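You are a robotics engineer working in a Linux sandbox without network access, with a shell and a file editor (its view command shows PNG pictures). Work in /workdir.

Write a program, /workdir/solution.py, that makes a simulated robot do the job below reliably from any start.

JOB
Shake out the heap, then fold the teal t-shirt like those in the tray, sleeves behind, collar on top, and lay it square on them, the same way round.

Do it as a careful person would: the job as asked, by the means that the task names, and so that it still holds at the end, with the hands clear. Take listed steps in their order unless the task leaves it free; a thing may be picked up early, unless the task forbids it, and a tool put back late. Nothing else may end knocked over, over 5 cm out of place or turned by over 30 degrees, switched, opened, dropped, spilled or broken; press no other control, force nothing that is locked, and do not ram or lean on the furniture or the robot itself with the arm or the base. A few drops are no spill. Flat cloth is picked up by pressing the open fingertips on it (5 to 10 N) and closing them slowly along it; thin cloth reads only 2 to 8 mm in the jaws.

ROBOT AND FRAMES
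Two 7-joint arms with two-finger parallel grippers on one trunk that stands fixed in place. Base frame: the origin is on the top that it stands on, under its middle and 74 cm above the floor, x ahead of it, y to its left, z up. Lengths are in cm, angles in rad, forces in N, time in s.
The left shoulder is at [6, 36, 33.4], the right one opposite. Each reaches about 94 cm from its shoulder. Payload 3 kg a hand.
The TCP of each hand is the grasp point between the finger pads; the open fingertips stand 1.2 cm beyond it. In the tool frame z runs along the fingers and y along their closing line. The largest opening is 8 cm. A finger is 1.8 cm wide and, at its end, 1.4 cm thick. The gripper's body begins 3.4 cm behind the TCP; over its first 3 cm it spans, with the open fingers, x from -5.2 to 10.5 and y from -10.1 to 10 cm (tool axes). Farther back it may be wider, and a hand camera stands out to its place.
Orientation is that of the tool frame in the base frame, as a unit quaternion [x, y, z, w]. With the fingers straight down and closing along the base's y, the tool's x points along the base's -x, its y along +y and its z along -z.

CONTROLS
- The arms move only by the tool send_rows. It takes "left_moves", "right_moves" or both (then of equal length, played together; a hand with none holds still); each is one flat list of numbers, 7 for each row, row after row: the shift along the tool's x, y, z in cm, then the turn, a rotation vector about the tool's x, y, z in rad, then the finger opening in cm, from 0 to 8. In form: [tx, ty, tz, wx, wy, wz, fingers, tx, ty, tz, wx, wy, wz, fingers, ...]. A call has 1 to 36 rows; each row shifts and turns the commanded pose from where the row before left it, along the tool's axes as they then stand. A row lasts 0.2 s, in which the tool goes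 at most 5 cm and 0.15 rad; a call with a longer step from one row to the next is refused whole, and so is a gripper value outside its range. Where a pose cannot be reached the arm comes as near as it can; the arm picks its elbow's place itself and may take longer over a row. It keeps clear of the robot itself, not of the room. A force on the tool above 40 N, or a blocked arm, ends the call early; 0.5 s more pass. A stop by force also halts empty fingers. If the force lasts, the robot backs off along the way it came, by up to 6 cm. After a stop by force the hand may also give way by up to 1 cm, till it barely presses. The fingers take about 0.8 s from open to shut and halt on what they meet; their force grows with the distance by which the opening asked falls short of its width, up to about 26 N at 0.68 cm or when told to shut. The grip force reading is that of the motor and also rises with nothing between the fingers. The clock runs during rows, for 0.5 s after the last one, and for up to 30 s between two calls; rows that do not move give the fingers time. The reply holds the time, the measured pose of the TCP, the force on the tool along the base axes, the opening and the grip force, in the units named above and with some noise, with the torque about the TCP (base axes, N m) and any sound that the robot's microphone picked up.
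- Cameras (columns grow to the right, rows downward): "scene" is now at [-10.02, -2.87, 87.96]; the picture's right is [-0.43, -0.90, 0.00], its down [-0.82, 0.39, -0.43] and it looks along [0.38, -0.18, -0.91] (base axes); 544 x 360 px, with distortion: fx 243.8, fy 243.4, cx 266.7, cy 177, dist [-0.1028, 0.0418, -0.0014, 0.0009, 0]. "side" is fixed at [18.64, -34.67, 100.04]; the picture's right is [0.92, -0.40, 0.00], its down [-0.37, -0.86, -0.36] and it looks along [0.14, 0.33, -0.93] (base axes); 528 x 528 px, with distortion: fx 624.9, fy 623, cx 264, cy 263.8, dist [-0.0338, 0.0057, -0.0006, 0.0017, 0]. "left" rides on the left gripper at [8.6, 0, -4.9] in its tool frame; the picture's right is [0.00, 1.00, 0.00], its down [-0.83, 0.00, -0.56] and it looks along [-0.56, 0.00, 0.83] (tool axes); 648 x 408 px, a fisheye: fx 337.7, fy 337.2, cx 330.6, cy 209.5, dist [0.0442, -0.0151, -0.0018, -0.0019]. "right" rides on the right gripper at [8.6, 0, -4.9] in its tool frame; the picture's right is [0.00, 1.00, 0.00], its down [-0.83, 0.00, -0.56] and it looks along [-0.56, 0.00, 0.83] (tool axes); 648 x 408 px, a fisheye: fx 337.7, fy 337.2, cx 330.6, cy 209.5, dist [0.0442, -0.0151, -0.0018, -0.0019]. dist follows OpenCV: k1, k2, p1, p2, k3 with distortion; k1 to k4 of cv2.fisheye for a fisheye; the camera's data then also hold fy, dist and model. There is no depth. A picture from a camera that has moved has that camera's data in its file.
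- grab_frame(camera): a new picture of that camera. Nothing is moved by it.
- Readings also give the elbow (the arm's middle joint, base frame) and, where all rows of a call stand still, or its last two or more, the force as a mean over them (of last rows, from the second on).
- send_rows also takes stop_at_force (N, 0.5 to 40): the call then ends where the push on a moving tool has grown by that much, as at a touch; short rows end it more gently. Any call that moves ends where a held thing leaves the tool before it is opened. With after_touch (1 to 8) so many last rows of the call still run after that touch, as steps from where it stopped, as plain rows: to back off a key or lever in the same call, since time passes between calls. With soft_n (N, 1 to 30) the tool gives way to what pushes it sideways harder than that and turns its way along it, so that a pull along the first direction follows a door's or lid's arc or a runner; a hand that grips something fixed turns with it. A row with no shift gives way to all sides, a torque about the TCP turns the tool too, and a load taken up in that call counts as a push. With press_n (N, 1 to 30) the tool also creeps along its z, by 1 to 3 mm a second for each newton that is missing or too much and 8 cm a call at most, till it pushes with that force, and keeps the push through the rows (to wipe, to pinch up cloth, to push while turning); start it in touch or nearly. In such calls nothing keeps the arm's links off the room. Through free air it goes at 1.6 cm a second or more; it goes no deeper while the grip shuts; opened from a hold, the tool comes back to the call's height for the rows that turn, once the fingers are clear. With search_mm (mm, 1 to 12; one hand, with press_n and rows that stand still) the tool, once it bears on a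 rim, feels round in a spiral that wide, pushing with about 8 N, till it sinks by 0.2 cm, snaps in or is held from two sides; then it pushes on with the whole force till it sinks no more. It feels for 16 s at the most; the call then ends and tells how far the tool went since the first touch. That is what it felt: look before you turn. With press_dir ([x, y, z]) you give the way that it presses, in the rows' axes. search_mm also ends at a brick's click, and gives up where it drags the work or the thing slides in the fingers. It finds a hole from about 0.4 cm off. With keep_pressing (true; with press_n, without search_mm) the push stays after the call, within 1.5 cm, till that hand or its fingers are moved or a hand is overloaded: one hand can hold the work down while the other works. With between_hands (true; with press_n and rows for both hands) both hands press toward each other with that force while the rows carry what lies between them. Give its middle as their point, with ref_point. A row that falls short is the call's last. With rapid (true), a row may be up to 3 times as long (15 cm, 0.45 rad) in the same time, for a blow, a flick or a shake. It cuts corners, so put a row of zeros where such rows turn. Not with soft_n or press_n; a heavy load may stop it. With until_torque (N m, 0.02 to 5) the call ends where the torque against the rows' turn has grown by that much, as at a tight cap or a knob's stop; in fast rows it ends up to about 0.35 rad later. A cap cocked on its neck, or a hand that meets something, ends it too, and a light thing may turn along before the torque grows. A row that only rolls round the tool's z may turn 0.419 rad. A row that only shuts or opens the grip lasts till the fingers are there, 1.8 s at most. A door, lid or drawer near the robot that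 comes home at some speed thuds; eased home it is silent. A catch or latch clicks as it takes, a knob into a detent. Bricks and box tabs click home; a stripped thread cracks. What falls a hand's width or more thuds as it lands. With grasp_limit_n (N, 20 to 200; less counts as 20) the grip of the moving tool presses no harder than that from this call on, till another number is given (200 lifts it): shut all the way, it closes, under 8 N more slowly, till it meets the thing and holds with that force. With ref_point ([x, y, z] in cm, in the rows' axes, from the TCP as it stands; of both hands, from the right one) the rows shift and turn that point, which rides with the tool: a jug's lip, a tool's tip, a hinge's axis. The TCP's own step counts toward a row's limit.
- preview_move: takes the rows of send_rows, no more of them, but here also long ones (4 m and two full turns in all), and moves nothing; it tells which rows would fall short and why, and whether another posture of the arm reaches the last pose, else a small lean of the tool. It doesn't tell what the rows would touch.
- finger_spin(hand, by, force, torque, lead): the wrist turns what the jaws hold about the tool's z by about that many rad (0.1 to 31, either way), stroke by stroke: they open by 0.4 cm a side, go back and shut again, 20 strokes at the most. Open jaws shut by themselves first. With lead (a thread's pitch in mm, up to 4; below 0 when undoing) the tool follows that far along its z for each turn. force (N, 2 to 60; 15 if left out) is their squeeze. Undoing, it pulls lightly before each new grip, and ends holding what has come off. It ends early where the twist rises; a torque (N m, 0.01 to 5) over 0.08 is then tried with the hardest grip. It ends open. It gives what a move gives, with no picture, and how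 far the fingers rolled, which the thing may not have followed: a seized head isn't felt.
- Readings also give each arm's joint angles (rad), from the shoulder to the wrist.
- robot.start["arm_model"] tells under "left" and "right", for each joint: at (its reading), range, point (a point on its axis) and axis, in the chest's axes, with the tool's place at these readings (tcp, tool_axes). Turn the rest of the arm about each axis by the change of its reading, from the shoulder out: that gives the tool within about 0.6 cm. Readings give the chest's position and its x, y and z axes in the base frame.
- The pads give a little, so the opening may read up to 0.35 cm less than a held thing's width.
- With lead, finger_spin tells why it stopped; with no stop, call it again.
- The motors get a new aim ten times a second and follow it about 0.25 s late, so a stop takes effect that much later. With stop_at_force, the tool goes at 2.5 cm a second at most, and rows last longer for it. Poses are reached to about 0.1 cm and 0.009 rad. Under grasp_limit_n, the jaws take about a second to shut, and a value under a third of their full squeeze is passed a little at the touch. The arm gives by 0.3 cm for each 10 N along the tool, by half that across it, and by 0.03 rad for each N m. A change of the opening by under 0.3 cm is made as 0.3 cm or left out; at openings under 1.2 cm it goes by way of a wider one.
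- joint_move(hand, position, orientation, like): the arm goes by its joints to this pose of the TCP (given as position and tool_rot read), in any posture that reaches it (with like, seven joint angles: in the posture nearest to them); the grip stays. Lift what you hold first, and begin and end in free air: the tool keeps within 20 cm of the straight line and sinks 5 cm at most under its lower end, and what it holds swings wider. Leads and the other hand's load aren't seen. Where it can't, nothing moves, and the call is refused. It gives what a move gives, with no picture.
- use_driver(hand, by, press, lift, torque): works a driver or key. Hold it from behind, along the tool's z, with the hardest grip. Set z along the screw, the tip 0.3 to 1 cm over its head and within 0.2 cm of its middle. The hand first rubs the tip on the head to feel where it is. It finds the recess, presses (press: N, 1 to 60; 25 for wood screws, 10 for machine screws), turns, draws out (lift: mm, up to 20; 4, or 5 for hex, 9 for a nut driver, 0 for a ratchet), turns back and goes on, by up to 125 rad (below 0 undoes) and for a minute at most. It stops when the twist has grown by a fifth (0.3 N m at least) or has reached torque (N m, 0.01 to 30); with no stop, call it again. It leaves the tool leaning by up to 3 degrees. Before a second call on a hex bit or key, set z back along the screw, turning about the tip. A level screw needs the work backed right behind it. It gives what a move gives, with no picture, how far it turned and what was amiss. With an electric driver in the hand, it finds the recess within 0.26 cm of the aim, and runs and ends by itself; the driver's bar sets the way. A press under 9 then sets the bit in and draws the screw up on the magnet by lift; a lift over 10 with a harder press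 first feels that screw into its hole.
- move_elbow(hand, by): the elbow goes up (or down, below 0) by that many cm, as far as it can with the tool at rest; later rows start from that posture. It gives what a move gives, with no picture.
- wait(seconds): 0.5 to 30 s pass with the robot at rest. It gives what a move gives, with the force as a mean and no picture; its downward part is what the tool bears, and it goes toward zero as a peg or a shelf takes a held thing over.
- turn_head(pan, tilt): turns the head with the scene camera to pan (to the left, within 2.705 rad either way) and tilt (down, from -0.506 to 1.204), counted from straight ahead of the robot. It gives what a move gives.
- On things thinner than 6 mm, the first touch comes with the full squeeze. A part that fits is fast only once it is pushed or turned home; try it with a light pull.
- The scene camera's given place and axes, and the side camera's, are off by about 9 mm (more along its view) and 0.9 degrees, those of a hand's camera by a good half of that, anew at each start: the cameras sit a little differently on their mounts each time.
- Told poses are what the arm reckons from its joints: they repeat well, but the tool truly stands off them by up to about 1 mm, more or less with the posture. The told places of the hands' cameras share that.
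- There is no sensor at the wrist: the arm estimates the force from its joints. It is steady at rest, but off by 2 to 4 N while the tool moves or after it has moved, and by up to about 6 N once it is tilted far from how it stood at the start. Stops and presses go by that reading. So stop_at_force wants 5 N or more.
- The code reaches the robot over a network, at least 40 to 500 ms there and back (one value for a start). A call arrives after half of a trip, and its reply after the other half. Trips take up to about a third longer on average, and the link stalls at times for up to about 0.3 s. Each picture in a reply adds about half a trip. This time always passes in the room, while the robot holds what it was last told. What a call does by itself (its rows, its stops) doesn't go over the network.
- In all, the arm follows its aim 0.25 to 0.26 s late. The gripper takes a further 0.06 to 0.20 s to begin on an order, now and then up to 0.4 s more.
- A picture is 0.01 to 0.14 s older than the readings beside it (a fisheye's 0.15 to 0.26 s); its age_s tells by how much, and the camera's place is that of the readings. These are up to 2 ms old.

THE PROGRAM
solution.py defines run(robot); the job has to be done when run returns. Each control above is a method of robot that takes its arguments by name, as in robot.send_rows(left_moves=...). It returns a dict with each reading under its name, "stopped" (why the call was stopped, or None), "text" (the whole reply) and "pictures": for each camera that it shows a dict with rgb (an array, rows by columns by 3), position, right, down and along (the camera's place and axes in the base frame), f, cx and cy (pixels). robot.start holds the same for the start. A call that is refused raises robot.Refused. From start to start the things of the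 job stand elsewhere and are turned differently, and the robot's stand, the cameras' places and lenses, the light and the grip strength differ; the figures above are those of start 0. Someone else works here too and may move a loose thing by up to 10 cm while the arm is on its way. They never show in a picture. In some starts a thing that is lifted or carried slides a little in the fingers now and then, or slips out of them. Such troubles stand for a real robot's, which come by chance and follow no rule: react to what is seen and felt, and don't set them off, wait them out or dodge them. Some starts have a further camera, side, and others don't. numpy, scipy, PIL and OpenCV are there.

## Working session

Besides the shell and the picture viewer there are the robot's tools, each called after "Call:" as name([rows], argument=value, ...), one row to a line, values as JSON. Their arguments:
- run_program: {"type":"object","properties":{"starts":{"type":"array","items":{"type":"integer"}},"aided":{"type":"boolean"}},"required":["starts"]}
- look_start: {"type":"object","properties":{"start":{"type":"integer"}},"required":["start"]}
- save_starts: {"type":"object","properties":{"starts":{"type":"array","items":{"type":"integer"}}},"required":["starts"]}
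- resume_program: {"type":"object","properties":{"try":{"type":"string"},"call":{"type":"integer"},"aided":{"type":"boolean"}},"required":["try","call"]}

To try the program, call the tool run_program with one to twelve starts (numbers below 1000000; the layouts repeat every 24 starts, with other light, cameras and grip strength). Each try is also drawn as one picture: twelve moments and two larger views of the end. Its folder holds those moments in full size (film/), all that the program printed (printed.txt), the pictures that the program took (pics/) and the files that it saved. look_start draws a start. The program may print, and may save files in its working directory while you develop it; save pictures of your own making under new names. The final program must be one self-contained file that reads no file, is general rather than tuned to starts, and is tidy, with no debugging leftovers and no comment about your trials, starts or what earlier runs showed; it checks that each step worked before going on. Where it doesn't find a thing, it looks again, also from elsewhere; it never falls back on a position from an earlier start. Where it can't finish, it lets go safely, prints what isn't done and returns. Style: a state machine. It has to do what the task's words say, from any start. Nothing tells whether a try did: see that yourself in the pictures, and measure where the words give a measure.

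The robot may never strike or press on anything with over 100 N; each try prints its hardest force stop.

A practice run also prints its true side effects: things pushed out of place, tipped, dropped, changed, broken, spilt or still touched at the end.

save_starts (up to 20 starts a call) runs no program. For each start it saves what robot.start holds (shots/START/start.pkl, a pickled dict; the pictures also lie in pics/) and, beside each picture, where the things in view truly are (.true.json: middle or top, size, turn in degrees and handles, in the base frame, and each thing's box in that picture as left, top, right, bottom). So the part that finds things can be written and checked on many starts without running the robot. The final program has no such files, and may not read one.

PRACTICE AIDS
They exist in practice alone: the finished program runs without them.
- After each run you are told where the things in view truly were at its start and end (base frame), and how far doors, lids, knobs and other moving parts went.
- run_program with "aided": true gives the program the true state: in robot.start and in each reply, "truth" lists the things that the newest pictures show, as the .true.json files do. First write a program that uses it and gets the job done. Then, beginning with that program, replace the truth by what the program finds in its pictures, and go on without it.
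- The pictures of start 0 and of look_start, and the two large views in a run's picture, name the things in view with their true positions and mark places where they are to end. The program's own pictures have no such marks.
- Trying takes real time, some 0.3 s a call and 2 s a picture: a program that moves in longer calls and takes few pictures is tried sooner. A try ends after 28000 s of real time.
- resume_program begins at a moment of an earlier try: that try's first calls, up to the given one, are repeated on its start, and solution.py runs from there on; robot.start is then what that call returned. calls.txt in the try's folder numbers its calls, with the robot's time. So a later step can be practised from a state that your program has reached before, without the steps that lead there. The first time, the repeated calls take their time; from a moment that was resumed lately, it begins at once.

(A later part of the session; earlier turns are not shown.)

View /workdir/tmp/o.png

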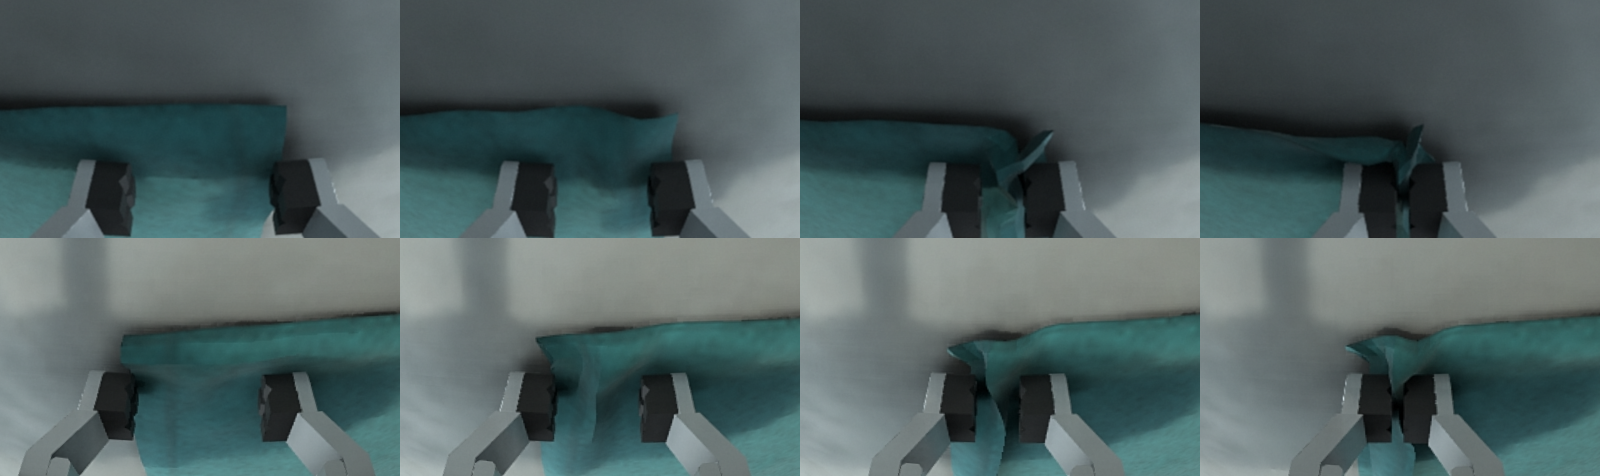

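```bash
cd /workdir && ls && cat dev/motion.py
```

```text
__pycache__
build.sh
dev
ex
exp.py
old
pics
runs
shots
solution.py
start0
tmp
import time
import numpy as np
import cv2
from scipy import ndimage
from scipy.optimize import least_squares
from scipy.spatial.transform import Rotation

SIDES = ("left", "right")
SIGN = {"left": 1.0, "right": -1.0}
SHOULDER = {s: np.array([6.0, 36.0 * SIGN[s], 33.4]) for s in SIDES}
UPPER_ARM, FOREARM, WRIST_OFFSET, HAND_LENGTH = 32.66, 39.28, 8.8, 20.7
UPPER_ARM_CRANK, FOREARM_CRANK = 0.255, 0.212      # angles between these links and their joints' axes
LEANS = np.mgrid[-1.2:1.21:0.05, -1.2:1.21:0.05].reshape(2, -1).T
LEANS = LEANS[np.hypot(*LEANS.T) < 1.25]


class Setback(Exception):
    """A step did not work out."""


class Miss(Setback):
    """A step did not get started: the shirt lies as it did."""


def unit(v):
    v = np.asarray(v, float)
    return v / np.maximum(np.linalg.norm(v, axis=-1, keepdims=True), 1e-9)


def heading(angle):
    return np.array([np.cos(angle), np.sin(angle)])


def angle_of(v):
    return float(np.arctan2(v[1], v[0]))


def wrap(angle, about=0.0, period=2 * np.pi):
    return about + (angle - about + period / 2) % period - period / 2


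def finger_axis(lean):
    """Direction of the fingers for a lean (the angle they point forward and to the left)."""
    size = np.linalg.norm(lean, axis=-1, keepdims=True)
    return np.concatenate([unit(lean) * np.sin(size), -np.cos(size)], -1)


def tool_matrix(pose):
    """A pose is x, y, z, yaw, lean x, lean y; at yaw 0 the camera is behind the fingers and looks ahead."""
    upright = Rotation.from_euler("z", pose[3]) * Rotation.from_quat([0, 1, 0, 0])
    return (Rotation.from_rotvec([pose[5], -pose[4], 0]) * upright).as_matrix()


def middle_yaw(side, point):
    """The yaw at which the last joint is in the middle of its range."""
    return angle_of(np.asarray(point[:2]) - SHOULDER[side][:2]) - 0.79 * SIGN[side]


def elbow_up(side, point, leans):
    """For each lean, the arm with its elbow straight up: its bearing, the distance from shoulder
    to wrist, and how steeply the upper arm rises and the forearm falls."""
    z = finger_axis(leans)
    d = point - HAND_LENGTH * z - SHOULDER[side]
    d = d - WRIST_OFFSET * unit(d - z * np.sum(d * z, -1, keepdims=True))
    span = np.linalg.norm(d, axis=-1)
    rise = np.arctan2(d[:, 2], np.hypot(d[:, 0], d[:, 1]))
    upper, fore = (np.arccos(np.clip((a ** 2 + span ** 2 - b ** 2) / (2 * a * span), -1, 1))
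                   for a, b in ((UPPER_ARM, FOREARM), (FOREARM, UPPER_ARM)))
    return np.arctan2(d[:, 1], d[:, 0]), span, upper + rise, fore - rise


def posture(side, pose):
    """Joint angles near those that give this pose with the elbow straight up."""
    bearing, _, upper, fore = np.ravel(elbow_up(side, pose[:3], pose[None, 4:]))
    upper, fore = upper + UPPER_ARM_CRANK, fore + FOREARM_CRANK
    return [-SIGN[side] * bearing, np.pi / 2 - upper, 0.0, upper + fore, 0.0,
            np.pi / 2 - fore - pose[4:] @ heading(bearing), SIGN[side] * (pose[3] - bearing)]


def strain(side, point, leans, other=None):
    """How far (cm) each lean leaves the arm from an easy posture: in reach, the elbow away
    from the wall behind, and the wrist on its own side of the other hand."""
    _, span, upper, _ = elbow_up(side, point, leans)
    total = np.maximum(22.5 - span, 0) + np.maximum(span - 69.0, 0) + np.maximum(-UPPER_ARM * np.cos(upper) - 14.0, 0)
    if other is not None:
        apart = point[:2] - np.asarray(other[:2])
        total = total + np.maximum(6.5 - np.linalg.norm(apart) / 2 + 26.0 * (finger_axis(leans)[:, :2] @ unit(apart)), 0)
    return total


def easy_pose(side, point, yaw, other=None, level=False, lean=(0.0, 0.0)):
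    """The pose at this point whose lean is nearest to the one wished and easy for the arm.
    With level, it leans only about the closing line, so both fingertips stay equally high."""
    point = np.asarray(point, float)
    leans = np.outer(np.arange(-0.8, 0.81, 0.05), heading(yaw)) if level else LEANS
    leans = leans[np.abs(leans @ heading(yaw + np.pi / 2)) < (point[2] + 2.2) / 12]     # the body stays off the table
    cost = np.sum((leans - lean) ** 2, 1) + 0.5 * strain(side, point, leans, other)
    return np.array([*point, yaw, *leans[np.argmin(cost)]])


def pose_strain(side, pose, other=None):
    return float(strain(side, pose[:3], pose[None, 4:6], other)[0])


class Arms:
    """Sends pose paths to the robot and keeps its newest readings."""

    def __init__(self, robot):
        self.robot = robot
        self.read = robot.start
        self.opening = {s: float(np.clip(robot.start[s + "_finger_gap"], 0, 8)) for s in SIDES}

    def gap(self, side):
        return self.read[side + "_finger_gap"]

    def pose(self, side):
        point = np.array(self.read[side + "_position"], float)
        turn = Rotation.from_quat(self.read[side + "_tool_rot"])
        z = turn.as_matrix()[:, 2]
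        lean = unit(z[:2]) * np.arccos(np.clip(-z[2], -1, 1))
        x = (Rotation.from_rotvec([lean[1], -lean[0], 0]).inv() * turn).as_matrix()[:, 0]
        return np.array([*point, wrap(angle_of(-x), middle_yaw(side, point)), *lean])

    def send(self, rows, **options):
        """Plays rows; tells whether all of them ran."""
        for first in range(0, len(next(iter(rows.values()))), 36):
            part = {s: np.asarray(r, float)[first:first + 36] for s, r in rows.items()}
            self.read = self.robot.send_rows(**{s + "_moves": r.ravel().tolist() for s, r in part.items()}, **options)
            self.opening.update({s: r[-1, 6] for s, r in part.items()})
            if self.read["stopped"] or "out of reach" in self.read["text"]:
                log("SHORT", self.read["stopped"], [l for l in self.read["text"].split("\n") if "out of reach" in l], [(np.round(self.pose(s), 2).tolist(), self.read[s + "_elbow"], self.read[s + "_joint angles"]) for s in SIDES] if "outside" in str(self.read["stopped"]) or "robot" in str(self.read["stopped"]) else "")  #D
                return False
        return True

    def rows(self, paths, step, turn, rest=0, opening=None):
        """Rows that take the hands in step through their lists of poses."""
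        chains = {s: np.vstack([self.pose(s), p]) for s, p in paths.items()}
        legs = np.stack([np.diff(c, axis=0) for c in chains.values()])
        swing = np.abs(legs[..., 3]) + np.linalg.norm(legs[..., 4:], axis=-1)
        counts = np.maximum(np.linalg.norm(legs[..., :3], axis=-1) / step, swing / turn).max(0)
        counts = np.maximum(np.ceil(counts), 1).astype(int)
        rows = {}
        for side, chain in chains.items():
            poses = [chain[0]]
            for a, b, n in zip(chain, chain[1:], counts):
                poses += list(np.linspace(a, b, n + 1)[1:])
            poses += [chain[-1]] * rest
            frames = [tool_matrix(p) for p in poses]
            grip = self.opening[side] if opening is None else opening
            rows[side] = [[*(A.T @ (b[:3] - a[:3])), *Rotation.from_matrix(A.T @ B).as_rotvec(), grip]
                          for a, b, A, B in zip(poses, poses[1:], frames, frames[1:])]
        return rows

    def move(self, paths, step=4.8, turn=0.14, rest=0, opening=None, **options):
        return self.send(self.rows(paths, step, turn, rest, opening), **options)

    def swing(self, side, pose):
        """Takes one arm by its joints to a pose in free air; tells whether there was a way."""
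        if np.abs((self.pose(side) - pose) / [0.4, 0.4, 0.4, 0.03, 0.03, 0.03]).max() < 1:
            return True
        try:
            self.read = self.robot.joint_move(hand=side, position=pose[:3].tolist(), like=posture(side, pose),
                                              orientation=Rotation.from_matrix(tool_matrix(pose)).as_quat().tolist())
        except self.robot.Refused:
            log("refused", side, pose, str(__import__("sys").exc_info()[1])[:300])  #D
            return False
        if self.read["stopped"]:
            raise Setback(self.read["stopped"])
        return True

    def can_move(self, paths):
        rows = self.rows(paths, 20.0, 0.6)
        text = self.robot.preview_move(**{s + "_moves": np.ravel(r).tolist() for s, r in rows.items()})["text"]
        if "every row is in reach" not in text: log("preview", text[:400])  #D
        return "every row is in reach" in text

    def fingers(self, sides, openings, **options):
        """One row for each opening; a slight roll keeps the rows at their usual length."""
        rows = [[0, 0, 0, 0, 0, 0.002 * (-1) ** i, g] for i, g in enumerate(openings)]
        return self.send({s: rows for s in sides}, **options)

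    def raise_elbows(self):
        """Brings back up an elbow that has swung out to the side."""
        for side in SIDES:
            pose = self.pose(side)
            across = heading(angle_of((pose[:3] - HAND_LENGTH * finger_axis(pose[4:]) - SHOULDER[side])[:2]) + np.pi / 2)
            off = (np.array(self.read[side + "_elbow"]) - SHOULDER[side])[:2] @ across
            if abs(off) > 6.0:
                self.read = self.robot.move_elbow(hand=side, by=15.0)
                log("elbow", side, off, self.read[side + "_elbow"])  #D
```

```bash
cd /workdir && sed -n 1,420p dev/job.py
```

```text
def find_neck(patch, origin, angle):
    """Refines where the neckline of a shirt with this hem lies: its dip and the misfit."""
    origin, angle, misfit = patch.fit(NECK_SHAPE, origin, angle)
    return local_frame(origin, angle)[0](NECK_DIP), misfit


def box_of(patch, angle):
    """The rectangle round a folded shirt that points about this way: middle, angle, width and length."""
    to_local = local_frame(patch.middle, angle)[1]
    uv = to_local(patch.outline)
    low, high = uv[:, 1].min(), uv[:, 1].max()
    flanks = [uv[(uv[:, 1] > low + 4) & (uv[:, 1] < high - 4) & (uv[:, 0] * s > 0)] for s in (1, -1)]
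    if min(map(len, flanks)) < 10:
        raise Setback("the shirt has no straight sides")
    lines = [np.polyfit(flank[:, 1], flank[:, 0], 1) for flank in flanks]
    slope, offset = np.mean(lines, 0)
    origin = local_frame(patch.middle, angle)[0]([offset, 0])
    to_base, to_local = local_frame(origin, angle + np.arctan(slope))
    low, high = np.quantile(to_local(patch.outline)[:, 1], [0.02, 0.98])
    return to_base([0, (low + high) / 2]), wrap(angle + np.arctan(slope)), lines[0][1] - lines[1][1], high - low


def sighting(view, patch):
    """The picture and the pixel at which it shows the middle of this patch's print."""
    return view.picture, project(view.picture, np.array([*patch.motif.mean(0), view.height]), view.mount)


def reprojection(sightings, point, mount):
    return np.ravel([project(picture, point, mount) - pixel for picture, pixel in sightings])


def calibrate(sightings, guess):
    """The camera's shift and turn on its bracket, and the place of a mark, from its pixels in several pictures."""
    def misfit(p):
        return np.concatenate([reprojection(sightings, p[6:], p[:6]) / 0.6, p[:3] / [0.3, 0.3, 0.7], p[3:6] / 0.006,
                               (p[6:] - guess) / 2.0])
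    p = least_squares(misfit, [0, 0, 0, 0, 0, 0, *guess], x_scale=[1, 1, 1, 0.02, 0.02, 0.02, 1, 1, 1]).x
    log("calibrate", p[:3], p[3:6] * 57.3, p[6:], misfit(p)[:2 * len(sightings)] * 0.6)  #D
    return p[:6], p[6:]


# ---------------------------------------------------------------- two hands

PARKED = np.array([44.0, -48.0, 28.0, 0.6, 0.0, 0.0])
APART = {"left": np.array([46.0, 30.0, 28.0, -0.8, 0.0, 0.0]), "right": PARKED}


def clearance(poses):
    """How near the two arms come to each other, as seen from above."""
    left, right = (np.vstack([np.linspace(SHOULDER[s], poses[s][:3] - HAND_LENGTH * finger_axis(poses[s][4:]), 16),
                              poses[s][:3]])[:, :2] for s in SIDES)
    return np.linalg.norm(left[:, None] - right, axis=-1).min()


def tightness(poses, swings):
    """By how much the arms pass nearer to each other in these swings than is safe or than they stand at the ends."""
    gaps = []
    for side, goal in swings:
        gaps += [clearance({**poses, side: pose}) for pose in np.linspace(poses[side], goal, 9)]
        poses = {**poses, side: goal}
    return max(round(min(26.0, gaps[0], gaps[-1]) - min(gaps) - 1.0), 0)


def raised(poses, rise):
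    """These poses this much higher, and as much farther ahead as the arms need for that."""
    def added_strain(option):
        return round(sum(max(pose_strain(s, option[s]) - pose_strain(s, poses[s]), 0) for s in poses), 1)
    return min(({s: p + [ahead, 0, rise, 0, 0, 0] for s, p in poses.items()} for ahead in range(16)), key=added_strain)


def bar_poses(x, y, z, angle, half, lean=0.0):
    """Both hands facing each other across the point x, y, z, the line between them square to angle."""
    out = {s: SIGN[s] * half * heading(angle + np.pi / 2) for s in SIDES}
    return {s: easy_pose(s, [*([x, y] + out[s]), z], angle - SIGN[s] * np.pi / 2, [x, y] - out[s],
                         lean=lean * heading(angle)) for s in SIDES}


def facing(left, right):
    """Pinch spots for two hands that face each other and close across the line between them."""
    angle = angle_of(left - right) - np.pi / 2
    return {"left": (left, wrap(angle) - np.pi / 2), "right": (right, wrap(angle) + np.pi / 2)}


def cramped(spots):
    """Grows as a hand has to work nearer to its own shoulder."""
    return -min(np.linalg.norm(spots[s][0] - SHOULDER[s][:2]) for s in SIDES)


def pairings(a, b):
    """The ways to share two points between the hands without crossing the arms, the roomiest first."""
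    return sorted((facing(left, right) for left, right in ((a, b), (b, a)) if left[1] - right[1] > -8), key=cramped)


def pinch_poses(spots, height):
    """The hands' poses for pinching at these spots, or None where an arm cannot stand so."""
    poses = {}
    for side, (point, yaw) in spots.items():
        other = next((p for s, (p, _) in spots.items() if s != side), None)
        poses[side] = easy_pose(side, [*point, height], yaw, other, level=True)
        if pose_strain(side, poses[side]) > 1.2 or abs(yaw - middle_yaw(side, point)) > 2.7:
            log("strained", side, poses[side], pose_strain(side, poses[side]))  #D
            return None
    return poses


# ---------------------------------------------------------------- the job

NEAREST = 21.0               # both hands can work side by side from this far ahead
HELD_GAP = 0.1               # the jaws read at least this with cloth in them
MOST_HANGS, MOST_MISSES, TIME_LIMIT = 7, 9, 1800.0
TIME_LIMIT = 450.0  #D


class Job:
    """Each state does one step, checks it and returns the next state."""

    def __init__(self, robot):
        self.robot = robot
        self.arms = Arms(robot)
        self.mount = np.zeros(6)
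        self.pile_middle = self.pile_angle = self.pile_size = self.pile_print = None
        self.pile_top = 4.0
        self.lane = None                    # y of the line along which the shirt is laid out
        self.edge = NEAREST + 43.0          # x at which the table ends
        self.sight = self.shirt = None      # the newest view with the shirt in it, and its patch there
        self.axis = None                    # its hem's middle and the way to its collar
        self.handle = None                  # a corner to hang it from, and the way inward from there
        self.grips = None                   # where the hands let go of it last
        self.front_up = False
        self.hangs = self.lays = self.pulls = self.misses = 0
        self.failed = self.trouble = None   # the last state that failed, and why

    @property
    def near(self):
        """The x at which the hem is to lie."""
        return np.clip(self.edge - 45.0, NEAREST, NEAREST + 3.0)

    @property
    def collar_hangs(self):
        """Whether the collar of the spread shirt hangs over the table's end, out of sight."""
        return self.axis[0][0] + NECK_PEAK[1] > self.edge + 3.5

    def beyond_pile(self, points):
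        """How far these points lie outside the pile's outline."""
        uv = local_frame(self.pile_middle, self.pile_angle)[1](points)
        return np.max(np.abs(uv) - np.array(self.pile_size) / 2, axis=-1)

    # ------------------------------------------------------------ moving

    def move(self, paths, **options):
        if not self.arms.move(paths, **options):
            raise Setback(self.arms.read["stopped"] or "a pose was out of reach")

    def reach(self, goal):
        """Swings the arms to these poses in the order that keeps them farthest apart; tells whether there was a way."""
        orders = [list(goal.items())]
        if len(goal) == 2:
            orders += [orders[0][::-1]] + [[(b, APART[b]), (a, goal[a]), (b, goal[b])] for a, b in (SIDES, SIDES[::-1])]
        orders.sort(key=lambda swings: tightness({s: self.arms.pose(s) for s in SIDES}, swings))
        return any(all(self.arms.swing(side, pose) for side, pose in swings) for swings in orders)

    def travel(self, goal):
        if not self.reach(goal):
            raise Miss("there is no way for the arms")

    def pinch(self, choices, opening, height=2.2, doubt=0.0):
        """Pinches the cloth at the first set of spots within reach, feeling down for it by up to doubt."""
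        for spots in choices:
            low = pinch_poses(spots, height)
            if low is None:
                continue
            high, above = raised(low, 12.0), raised(low, 3.0)
            descent = {s: [above[s], low[s]] for s in spots}
            if self.reach(high) and self.arms.can_move(descent):
                break
        else:
            raise Miss("no place to pinch is within reach")
        self.move(descent, step=3.5, opening=opening)
        settle = [opening] * (3 + int(3 * doubt))
        if not self.arms.fingers(spots, settle + list(np.linspace(opening, 0, 7)[1:]) + [0, 0], press_n=7):
            raise Miss("the pinch was stopped")
        say(self.arms, "pinched")  #D
        if min(self.arms.gap(s) for s in spots) < HELD_GAP:
            raise Miss("the pinch caught no cloth")

    def check_hold(self, sides):
        if min(self.arms.gap(s) for s in sides) < HELD_GAP:
            raise Setback("the cloth has left the fingers")

    def lift(self, sides, rise):
        self.move({s: [p] for s, p in raised({s: self.arms.pose(s) for s in sides}, rise).items()})

    def release(self, sides, opening=3.5):
        self.arms.fingers(sides, [opening] * 4)
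        self.lift(sides, 11.0)

    def shake(self, sides):
        self.move({s: [self.arms.pose(s) - [0, 0, d, 0, 0, 0] for d in (9, 9, 0, 0)] * 2 for s in sides},
                  step=14.0, rapid=True, rest=1)
        self.check_hold(sides)

    def bar(self):
        """The station of the two hands: x, y, z, angle, half their span and lean."""
        left, right = (self.arms.pose(s) for s in SIDES)
        across = left[:2] - right[:2]
        angle = wrap(angle_of(across) - np.pi / 2)
        return np.array([*(left + right)[:3] / 2, angle, np.linalg.norm(across) / 2, (left + right)[4:] @ heading(angle) / 2])

    def carry(self, stations, step=4.6, **options):
        """Takes both hands through these stations as if they held a bar."""
        chain, samples = np.vstack([self.bar(), stations]), []
        for a, b in zip(chain, chain[1:]):
            length = np.linalg.norm(b[:3] - a[:3]) + abs(b[3] - a[3]) * b[4] + abs(b[4] - a[4])
            samples += list(np.linspace(a, b, int(max(length / step, abs(b[3] - a[3]) / 0.12)) + 2)[1:])
        poses = [bar_poses(*station) for station in samples]
        self.move({s: [p[s] for p in poses] for s in SIDES}, **options)

    def let_go(self):
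        """Sets down whatever the hands still hold, in the middle of the table, and lifts them clear."""
        arms = self.arms
        shut = [s for s in SIDES if arms.opening[s] < 1]
        holding = [s for s in shut if arms.gap(s) >= HELD_GAP and arms.pose(s)[2] > 6]
        try:
            for side in set(shut) - set(holding):
                arms.fingers([side], [4.0] * 4)
            low = [s for s in SIDES if s not in holding and arms.pose(s)[2] < 12]
            if low:
                self.lift(low, 11.0)
            if len(holding) == 2:
                half = self.bar()[4]
                self.carry([(56, self.lane, 40, 0, half, 0), (32, self.lane, 5, 0, half, 0)])
            elif holding:
                side, free = holding[0], SIDES[1 - SIDES.index(holding[0])]
                self.lift([side], max(40.0 - arms.pose(side)[2], 0))
                self.travel({free: APART[free]})
                self.move({side: [easy_pose(side, [44, self.lane + SIGN[side] * y, z], -SIGN[side] * np.pi / 2)
                                  for y, z in ((-12, 46), (14, 6))]})
        finally:
            if holding:
                self.release(holding, 4.0)

    # ------------------------------------------------------------ looking

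    def view(self, side, plane):
        before = self.arms.read[side + "_position"]  #D
        self.arms.read = self.robot.wait(seconds=0.5)
        if np.linalg.norm(np.subtract(before, self.arms.read[side + "_position"])) > 0.05: log("unsettled", np.subtract(before, self.arms.read[side + "_position"]))  #D
        reply = self.robot.grab_frame(camera=side)
        truth(reply)  #D
        return TopView(reply["pictures"][side], plane, self.mount if side == "left" else np.zeros(6))

    def look(self, target, height, plane=0.4, yaw=0.0, slant=0.0):
        self.travel({"right": PARKED, "left": viewing_pose("left", target, height, yaw, slant)})
        return self.view("left", plane)

    def loose_patch(self, view, least=150):
        """The largest teal patch that is not just the pile."""
        for patch in view.patches:
            if patch.area > least and (np.linalg.norm(patch.middle - self.pile_middle) > 14 or patch.area > 640):
                return patch
        return None

    def find_shirt(self, near, height=60.0):
        """Looks at the shirt from above; where it is missed or cut off, looks again from elsewhere."""
        places, patch = [(30.0, -22.0), (55.0, -22.0), (30.0, 12.0), (55.0, 12.0)], None
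        for _ in range(6):
            self.sight = self.look(near, height)
            patch = self.loose_patch(self.sight)
            if patch is not None:
                middle = (patch.points.min(0) + patch.points.max(0)) / 2
                if not patch.cut or np.linalg.norm(middle - near) < 1.5:
                    break
                near, height = middle, 62.0
            elif places:
                near = np.array(places.pop(0))
            else:
                break
        if patch is None:
            raise Setback("the shirt is not to be seen on the table")
        self.shirt = patch
        return patch

    def pile_patch(self, view):
        """The patch that looks like a folded shirt with its print on top."""
        piles = [p for p in view.patches if 250 < p.area < 560 and p.motif_area > 8 and not p.cut
                 and p.area > 0.9 * cv2.contourArea(cv2.convexHull(p.outline.astype(np.float32)))]
        return max(piles, key=lambda p: p.middle[1], default=None)

    def measure_pile(self, patch):
        angle = angle_of(patch.motif.mean(0) - patch.middle)
        for _ in range(3):
            self.pile_middle, angle, *self.pile_size = box_of(patch, angle)
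        self.pile_angle, self.pile_print = angle, patch.motif.mean(0)
        log("pile", self.pile_middle, np.degrees(angle), np.array(self.pile_size), patch.area, patch.motif.mean(0) - self.pile_middle)  #D

    def find_pile(self, near):
        """Looks at the pile from straight above, searching for it first if need be; returns that view."""
        tries = [(near, 38.0), (near, 58.0), ((52.0, 30.0), 58.0), ((34.0, 30.0), 58.0), ((44.0, 0.0), 58.0)]
        for _ in range(8):
            target, height = tries.pop(0)
            view = self.look(target, height, self.pile_top - 0.7)
            patch = self.pile_patch(view)
            if patch is not None and height < 40:
                self.measure_pile(patch)
                return view
            if patch is not None:
                tries.insert(0, (patch.middle, 38.0))
            if not tries:
                break
        raise Miss("the pile is not to be seen")

    # ------------------------------------------------------------ states

    def survey(self):
        """Finds the pile, and learns from its print how the hand camera sits."""
        self.find_pile(np.array([45.0, 36.0]))
        sightings = []
        for shift, height, yaw, slant in ((0, 24, -1.5, 0.8), (0, 24, 1.5, 0.8), (-20, 30, 0, 0), (-8, 58, 0, 0), (0, 38, 0, 0)):
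            view = self.look(self.pile_middle + [0, shift], height, self.pile_top, yaw, slant)
            patch = self.pile_patch(view)
            if patch is not None and np.linalg.norm(patch.motif.mean(0) - self.pile_print) < 4.5:
                sightings.append(sighting(view, patch))
        if len(sightings) < 3:
            raise Setback("the pile did not stay in view")
        self.mount, mark = calibrate(sightings, np.array([*self.pile_print, self.pile_top]))
        self.pile_top = mark[2]
        self.find_pile(self.pile_middle)
        corners = local_frame(self.pile_middle, self.pile_angle)[0]([(-9.5, -11.5), (-9.5, 11.5)])
        self.lane = min(corners[:, 1].min() - 31.0, -2.0)
        log("lane", self.lane)  #D
        self.find_shirt(np.array([34.0, self.lane - 12]), 55.0)
        return self.shake_out

    def shake_out(self):
        """Takes the shirt by one corner."""
        corners = [c[:2] for c in self.shirt.corners() if self.beyond_pile(c[0]) > 8][:5]
        if not corners:
            return self.take_back
        corners = list(np.roll(corners, -self.misses, axis=0))
        corners = [self.handle] + corners if self.handle else corners
        self.handle = None
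        self.pinch([{"left": (p + 2.0 * d, wrap(angle_of(d), middle_yaw("left", p), np.pi))} for p, d in corners], 4.5)
        return self.hang

    def take_back(self):
        """Takes the shirt where it lies on the pile."""
        over = self.shirt.points[self.beyond_pile(self.shirt.points) > 2]
        to_base, to_local = local_frame(self.pile_middle, self.pile_angle)
        room = np.array(self.pile_size) / 2 - 4
        offset = np.clip(to_local(over.mean(0)), -room, room) if len(over) > 100 else np.array([0, room[1]])
        self.travel({"right": PARKED})
        self.pinch([{"left": (to_base(offset * (1 - 0.5 * (self.misses % 3))), self.pile_angle - np.pi / 2)}],
                   4.5, self.pile_top + 7.0, 5.0)
        self.lift(["left"], 25.0)
        return self.hang

    def hang(self):
        """Shakes the shirt in one hand and draws it out over the table."""
        self.hangs, self.lays, self.grips = self.hangs + 1, 0, None
        self.lift(["left"], 10.0)
        self.move({"left": [easy_pose("left", [44, -18, 56], -np.pi / 2)]})
        self.arms.raise_elbows()
        self.shake(["left"])
        self.move({"left": [easy_pose("left", [44, y, z], -np.pi / 2) for y, z in ((-27, 49), (-14, 39), (2, 25), (16, 10))]})
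        self.check_hold(["left"])
        return self.take_end

    def take_end(self):
        """Takes the end that hung lowest with the other hand; if the shirt hung doubled, hangs it anew from there."""
        hand = self.arms.pose("left")[:2]
        for attempt, distance in enumerate((34, 28, 34, 22)):
            self.travel({"right": viewing_pose("right", hand - [0, distance], 36.0, 1.2, other=hand)})
            patch = self.loose_patch(self.view("right", 0.8), 40)
            if patch is None:
                continue
            end = patch.outline[np.argmax(np.linalg.norm(patch.outline - hand, axis=1))]
            inward = unit(patch.points[np.linalg.norm(patch.points - end, axis=1) < 4].mean(0) - end)
            log("tail", end, inward)  #D
            if np.linalg.norm(end - hand) < 33:
                self.release(["left"])
                self.travel({"right": PARKED})
                self.shirt, self.handle = patch, (end, inward)
                return self.shake_out
            point = end + (1.8 + 0.5 * attempt) * inward
            try:
                self.pinch([{"right": (point, wrap(angle_of(hand - point), np.pi / 2))}], 4.5)
            except Miss:
                self.release(["right"])
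                continue
            self.check_hold(SIDES)
            return self.open_out
        raise Setback("the shirt's end could not be taken")

    def lay(self, slack, widest, track):
        """Lifts the shirt by the two held corners, shakes it and lays it down along a track of (x, z)."""
        self.lays, self.pulls = self.lays + 1, 0
        x, y, z, angle, half, _ = self.bar()
        taut = min(half + slack, widest)
        lane = self.lane - max(taut - 22.5, 0)
        self.carry([(np.clip(x, 32, 52), y, z + 9, angle, half, 0), (50, lane, 43, 0, taut, 0)], rest=1)
        self.check_hold(SIDES)
        self.arms.raise_elbows()
        self.shake(SIDES)
        say(self.arms, "up")  #D
        stations = [(x, lane, z, 0, taut, 0) for x, z in track]
        self.carry(stations[:1], rest=3)
        self.carry(stations[1:], rest=1)
        say(self.arms, "laid")  #D
        self.check_hold(SIDES)
        self.grips = [self.arms.pose(s)[:2] for s in SIDES]
        self.release(SIDES)
        self.misses = 0

    def open_out(self):
        """Lays the shirt, held at two far corners, toward the robot, so that its other corners show."""
        self.lay(1.5, 26.0, [(self.near + 41.7, 37.0), (self.near + 7.7, 3.0)])
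        return self.inspect
```

```bash
cd /workdir && sed -n 420,800p dev/job.py
```

```text
    def lies_flat(self):
        """Whether the shirt lies spread in its place; if so, its axis is set from hem and neck."""
        origin, angle = self.axis
        tips = np.array([self.sleeve_tip(s) for s in (1, -1)])
        log("tips", tips)  #D
        if not (-2 < origin[0] - self.near < 4 and tips[:, 0].min() > 21.0 and tips[:, 1].min() > 29.0):
            return False
        if not self.collar_hangs:
            neck, misfit = find_neck(self.shirt, origin, angle)
            skew, length = local_frame(origin, angle)[1](neck)
            log("neck", skew, length, misfit)  #D
            if misfit > 1.0 or abs(skew) > 3 or not -0.9 < length - NECK_DIP[1] < 2.2:
                return False
            angle = angle_of(neck - origin)
        shoulders = local_frame(origin, angle)[0]([(u, min(38.5, self.edge - origin[0] - 0.5)) for u in (10, -10)])
        self.axis = origin, angle
        return self.shirt.depth(shoulders).min() > 0

    def inspect(self):
        """Looks at how the shirt lies and chooses what to do with it."""
        try:
            patch = self.find_shirt(np.array([self.near + 22, self.lane]))
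        except Setback:
            return self.check
        self.edge = self.sight.table_end(self.lane)
        origin, angle, misfit = find_hem(patch)
        log("inspect area", patch.area, "cut", patch.cut, "hem", origin, np.degrees(wrap(angle)), misfit, "motif", patch.motif_area, "edge", self.edge)  #D
        self.axis, self.front_up = (origin, wrap(angle)), patch.motif_area > 4
        if self.beyond_pile(patch.points).min() < 0:
            return self.shake_out
        hem_shows = misfit < 0.75 and patch.area > 650
        if hem_shows and not self.front_up and abs(wrap(angle)) < 0.25:
            if self.lies_flat():
                return self.fold_left
            if origin[0] > self.near + 2 and self.pulls < 2 and self.misses < 3:
                return self.draw_flat
        if self.lays > 4 or self.misses > 2 or not (hem_shows or self.grips):
            return self.shake_out
        return self.take_sleeves if hem_shows else self.take_corners

    def take_corners(self):
        """Takes the corner that hung lowest and the held one that is the sleeves' span from it."""
        across = heading(angle_of(self.grips[0] - self.grips[1]) + np.pi / 2)
        corners = [(p + (1.7 + 0.5 * self.misses) * d, sharp) for p, d, sharp in self.shirt.corners()]
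        held = [min(corners, key=lambda c: np.linalg.norm(c[0] - grip) - 3 * c[1])[0] for grip in self.grips]
        corners.sort(key=lambda c: -abs((c[0] - held[0]) @ across) - 4 * c[1])
        pairs = [(min(held, key=lambda h: abs(np.linalg.norm(h - p) - 45)), p) for p, _ in corners]
        self.pinch([spots for a, b in pairs if np.linalg.norm(a - b) > 22 for spots in pairings(a, b)][:4], 4.0)
        return self.lay_out

    def take_sleeves(self):
        """Takes the shirt's left sleeve with the left hand and its right one with the other; else hangs it anew."""
        origin, angle = self.axis
        to_base = local_frame(origin, angle)[0]
        side = -1 if self.front_up or abs(angle) > 2.0 else 1
        inset = (1.0 + 0.3 * self.misses) * np.array([1.6, 0.7])
        left, right = (to_base((self.sleeve_tip(s) - inset) * [s, 1]) for s in (side, -side))
        if left[1] - right[1] < 5:
            inward = unit(right - left)
            self.handle = left - 2.0 * inward, inward
            return self.shake_out
        self.pinch([facing(left, right)], 4.0)
        return self.lay_out

    def lay_out(self):
        """Lays the shirt, held by its sleeves, away from the robot, hem first and back up.
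        The last stretch draws back, so that the collar comes to lie beyond the sleeves."""
        end = np.clip(self.edge - 3.0, NEAREST + 33.0, self.near + 36.5)
        self.lay(0.8, 23.4, [(end - 27.0, 37.0), (end + 3.0, 14.5), (end + 2.5, 9.0), (end, 3.0)])
        return self.inspect

    def hem_corner(self, side):
        """Where to pinch a corner of the hem: side 1 is to the left of the way to the collar, -1 to the right."""
        to_base = local_frame(*self.axis)[0]
        inward = unit(to_base([-side, 1]) - to_base([0, 0]))
        outside = to_base([side * HEM_CORNER[0], 0]) - 2 * inward
        corner = self.shirt.outline[np.argmin(np.linalg.norm(self.shirt.outline - outside, axis=1))]
        return corner + (1.8 + 0.5 * self.misses) * inward

    def sleeve_tip(self, side):
        """The outermost point of a sleeve: how far it lies to its side and up from the hem."""
        uv = local_frame(*self.axis)[1](self.shirt.outline) * [side, 1]
        return uv[np.argmax(uv @ [1, 0.45])]

    def draw_flat(self):
        """Lifts the hem till the pleats fall out of the body, and draws it back to its place."""
        slack = np.clip(CUFF_HIGH[1] - np.mean([self.sleeve_tip(s)[1] for s in (1, -1)]), 0, 14)
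        self.pinch([facing(self.hem_corner(1), self.hem_corner(-1))], 3.0)
        self.pulls += 1
        x, y, _, angle, half, _ = self.bar()
        ahead, line = 20.5 - slack, self.shirt.middle[1]
        track = [(x + ahead, 24.0), (self.near + 11.0, 12.0), (self.near + 4.0, 3.0), (self.near + 2.0, 2.8)]
        self.carry([(x + 0.5 * ahead, y, 12.0, angle, half, 0)] + [(x, line, z, 0, half, 0) for x, z in track], 3.5, rest=1)
        self.check_hold(SIDES)
        self.release(SIDES, 3.0)
        self.misses = 0
        return self.inspect

    def fold_side(self, side):
        """Folds one side with its sleeve onto the back."""
        origin, angle = self.axis
        to_base = local_frame(origin, angle)[0]
        crease = self.pile_size[0] / 2 + 0.3
        far, near = SIDES[::side]
        inset = 0.4 * self.misses
        grips = {far: self.sleeve_tip(side) - [1.5 + inset, 1.0], near: np.array([14.4 - inset, 2.0 + inset])}
        log("side", side, grips[far])  #D
        self.pinch([{s: (to_base(grips[s] * [side, 1]), angle) for s in SIDES}], 3.5)
        paths = {}
        for hand in SIDES:
            (u, v), short = grips[hand], 1.7 if hand == far else 1.2
            flap = u - crease
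            paths[hand] = [np.array([*to_base([side * (crease + a * flap + b * short), v]), z + c * flap, angle, 0, 0])
                           for a, b, z, c in ((0.6, 0, 1.5, 0.6), (-0.1, 0.2, 1.5, 0.75), (-0.7, 0.7, 2, 0.4), (-1, 1, 2.8, 0))]
        self.move(paths, step=2.5, rest=1)
        self.check_hold(SIDES)
        self.release(SIDES, 3.0)
        self.misses = 0

    def fold_left(self):
        self.fold_side(1)
        return self.fold_right

    def fold_right(self):
        """Makes sure that the left side lies folded, and folds the right one."""
        origin, angle = self.axis
        patch = self.find_shirt(origin + 22 * heading(angle), 56.0)
        origin, angle, misfit = patch.fit(RIGHT_HEM_SHAPE if self.collar_hangs else HALF_FOLDED_SHAPE, origin, angle)
        reach = local_frame(origin, angle)[1](patch.outline)[:, 0].max()
        log("half", origin - self.axis[0], np.degrees(angle - self.axis[1]), misfit, reach)  #D
        if misfit > 0.9 or reach > self.pile_size[0] / 2 + 3.5:
            raise Setback("the left side is not folded in")
        self.axis = origin, angle
        self.fold_side(-1)
        return self.fold_hem

    def measure(self, near, height):
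        """Looks at the partly folded shirt: finds its near end, and tells its width, length and what sticks out."""
        patch = self.find_shirt(near, height)
        middle, angle, width, length = box_of(patch, self.axis[1])
        to_base, to_local = local_frame(middle, angle)
        u, v = to_local(patch.outline).T
        start = np.median(v[(np.abs(u) < 7.5) & (v < 0)])
        self.axis = to_base([0, start]), angle
        log("measure", *self.axis, "width", width, "length", v.max() - start, "out", np.abs(u).max() - width / 2)  #D
        return width, v.max() - start, np.abs(u).max() - width / 2

    def fold_hem(self):
        """Makes sure that both sides lie folded, and folds the hem up to the shoulders."""
        width, length, sticking_out = self.measure(self.axis[0] + 22 * heading(self.axis[1]), 56.0)
        length = NECK_PEAK[1] + 1.0 if self.collar_hangs else length
        if abs(width - self.pile_size[0] - 1.5) > 2.3 or abs(length - NECK_PEAK[1]) > 3 or sticking_out > 2.0:
            raise Setback("the sides are not folded neatly")
        origin, angle = self.axis
        to_base = local_frame(origin, angle)[0]
        half, inset = width / 2 - 2.0, 2.2 + 0.4 * self.misses
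        self.pinch([facing(to_base([half, inset]), to_base([-half, inset]))], 4.5, 2.6, 0.4)
        end = min(2 * (length - self.pile_size[1]) - 5.0, length - 3.7)
        arc = [(0.15, 8, 0), (0.35, 13, 0), (0.57, 13.5, -0.1), (0.8, 9, -0.25), (1.0, 4.2, -0.3)]
        self.carry([(*to_base([0, a * end]), z, angle, half, lean) for a, z, lean in arc], 3.0, rest=1)
        say(self.arms, "landed")  #D
        self.check_hold(SIDES)
        self.release(SIDES, 3.5)
        self.axis, self.misses = (to_base([0, length / 2]), angle), 0
        return self.stack

    def stack(self):
        """Lifts the packet by its fold and lays it on the pile, turned over so that the collar is on top."""
        self.find_pile(self.pile_middle)
        width, length, sticking_out = self.measure(self.axis[0] + 11 * heading(self.axis[1]), 38.0)
        if abs(width - self.pile_size[0] - 2.0) > 2.5 or abs(length - self.pile_size[1] - 1.0) > 3.5 or sticking_out > 2.0:
            raise Setback("the hem is not folded up neatly")
        origin, angle = self.axis
        to_base = local_frame(origin, angle)[0]
        half = width / 2 - 2.0
        self.pinch([facing(to_base([half, 2.0]), to_base([-half, 2.0]))], 5.0, 3.0, 0.8)
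        self.carry([(*to_base([0, v]), z, angle, half, 0) for v, z in ((3, 8), (9, 18), (14, 25), (14, 31))], 3.5)
        self.check_hold(SIDES)
        to_base = local_frame(self.pile_middle, self.pile_angle)[0]
        def over_pile(v, z, lean):
            return (*to_base([0, v]), self.pile_top + 0.9 + z, self.pile_angle, half, lean)
        self.carry([over_pile(-14.5, 25.5, -0.3)], 3.5, rest=2)
        self.check_hold(SIDES)
        self.carry([over_pile(*p) for p in ((-13.5, 21.5, -0.3), (-9, 17.5, -0.3), (-2.2, 10.5, -0.2), (3.5, 5, -0.1), (8.6, 3.2, 0))], 2.5, rest=1)
        say(self.arms, "stacked")  #D
        self.arms.fingers(SIDES, [3.5] * 3)
        self.carry([over_pile(9.9, 4.4, 0), over_pile(9.9, 12, 0)], 2.0)
        self.misses = 0
        return self.check

    def check(self):
        """Makes sure that the pile has grown by a shirt that lies square on it, the same way round."""
        sightings = []
        for shift in (-16.0, 0.0):
            view = self.look(self.pile_middle + [0, shift], 42.0, self.pile_top + 1.5)
            patch = min(view.patches, key=lambda p: np.linalg.norm(p.middle - self.pile_middle), default=None)
            if patch is None:
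                raise Setback("the pile is not to be seen")
            if patch.motif_area > 8:
                sightings.append(sighting(view, patch))
        self.shirt = patch
        if len(sightings) < 2:
            return self.shake_out
        mark = least_squares(lambda p: reprojection(sightings, p, self.mount), [*self.pile_print, self.pile_top]).x
        to_local = local_frame(self.pile_middle, self.pile_angle)[1]
        aside, along = to_local(mark[:2]) - to_local(self.pile_print)
        overhang = self.beyond_pile(patch.outline).max()
        uv = to_local(patch.outline)  #D
        log("check", uv.min(0), uv.max(0), patch.area, patch.motif_area, "print", aside, along, mark[2] - self.pile_top, "overhang", overhang)  #D
        if mark[2] < self.pile_top + 0.7 and overhang < 2.0:
            raise Setback("the shirt is neither on the table nor on the pile")
        if overhang > 3.2 or abs(aside) > 2.5 or abs(along) > 4.5:
            return self.shake_out
        pb = local_frame(self.pile_middle, self.pile_angle)[0]  #D
        self.travel({"left": np.array([*pb([-18, 0]), 16, self.pile_angle + 0.9, *(heading(self.pile_angle + 1.57) * 0.3)])}); self.robot.grab_frame(camera="left")  #D
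        return None

    def recover(self):
        """Frees the hands after a step that failed and chooses where to go on."""
        self.let_go()
        if self.lane is None:
            return self.survey
        if not isinstance(self.trouble, Miss):
            self.grips = None
        elif self.misses < 4 and self.failed in (self.fold_right, self.fold_hem, self.stack):
            return self.failed
        return self.inspect

    def step(self, state):
        """Runs one state and returns the next."""
        say(self.arms, "STATE " + state.__name__)  #D
        try:
            return state()
        except (Setback, self.robot.Refused) as trouble:
            log("SETBACK", trouble)  #D
            self.failed, self.trouble, self.misses = state, trouble, self.misses + 1
            return self.recover

    def withdraw(self):
        self.let_go()
        self.travel(APART)

    def worth_going_on(self):
        return self.hangs <= MOST_HANGS and self.misses <= MOST_MISSES and self.arms.read["clock"] < TIME_LIMIT


def run(robot):
    job = Job(robot)
    state = job.survey
    while state is not None and job.worth_going_on():
        state = job.step(state)
    if state is not None:
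        print(f"Not done: the shirt does not lie folded on the pile ({job.trouble or 'it would not lie flat'}).")
    job.step(job.withdraw)
```

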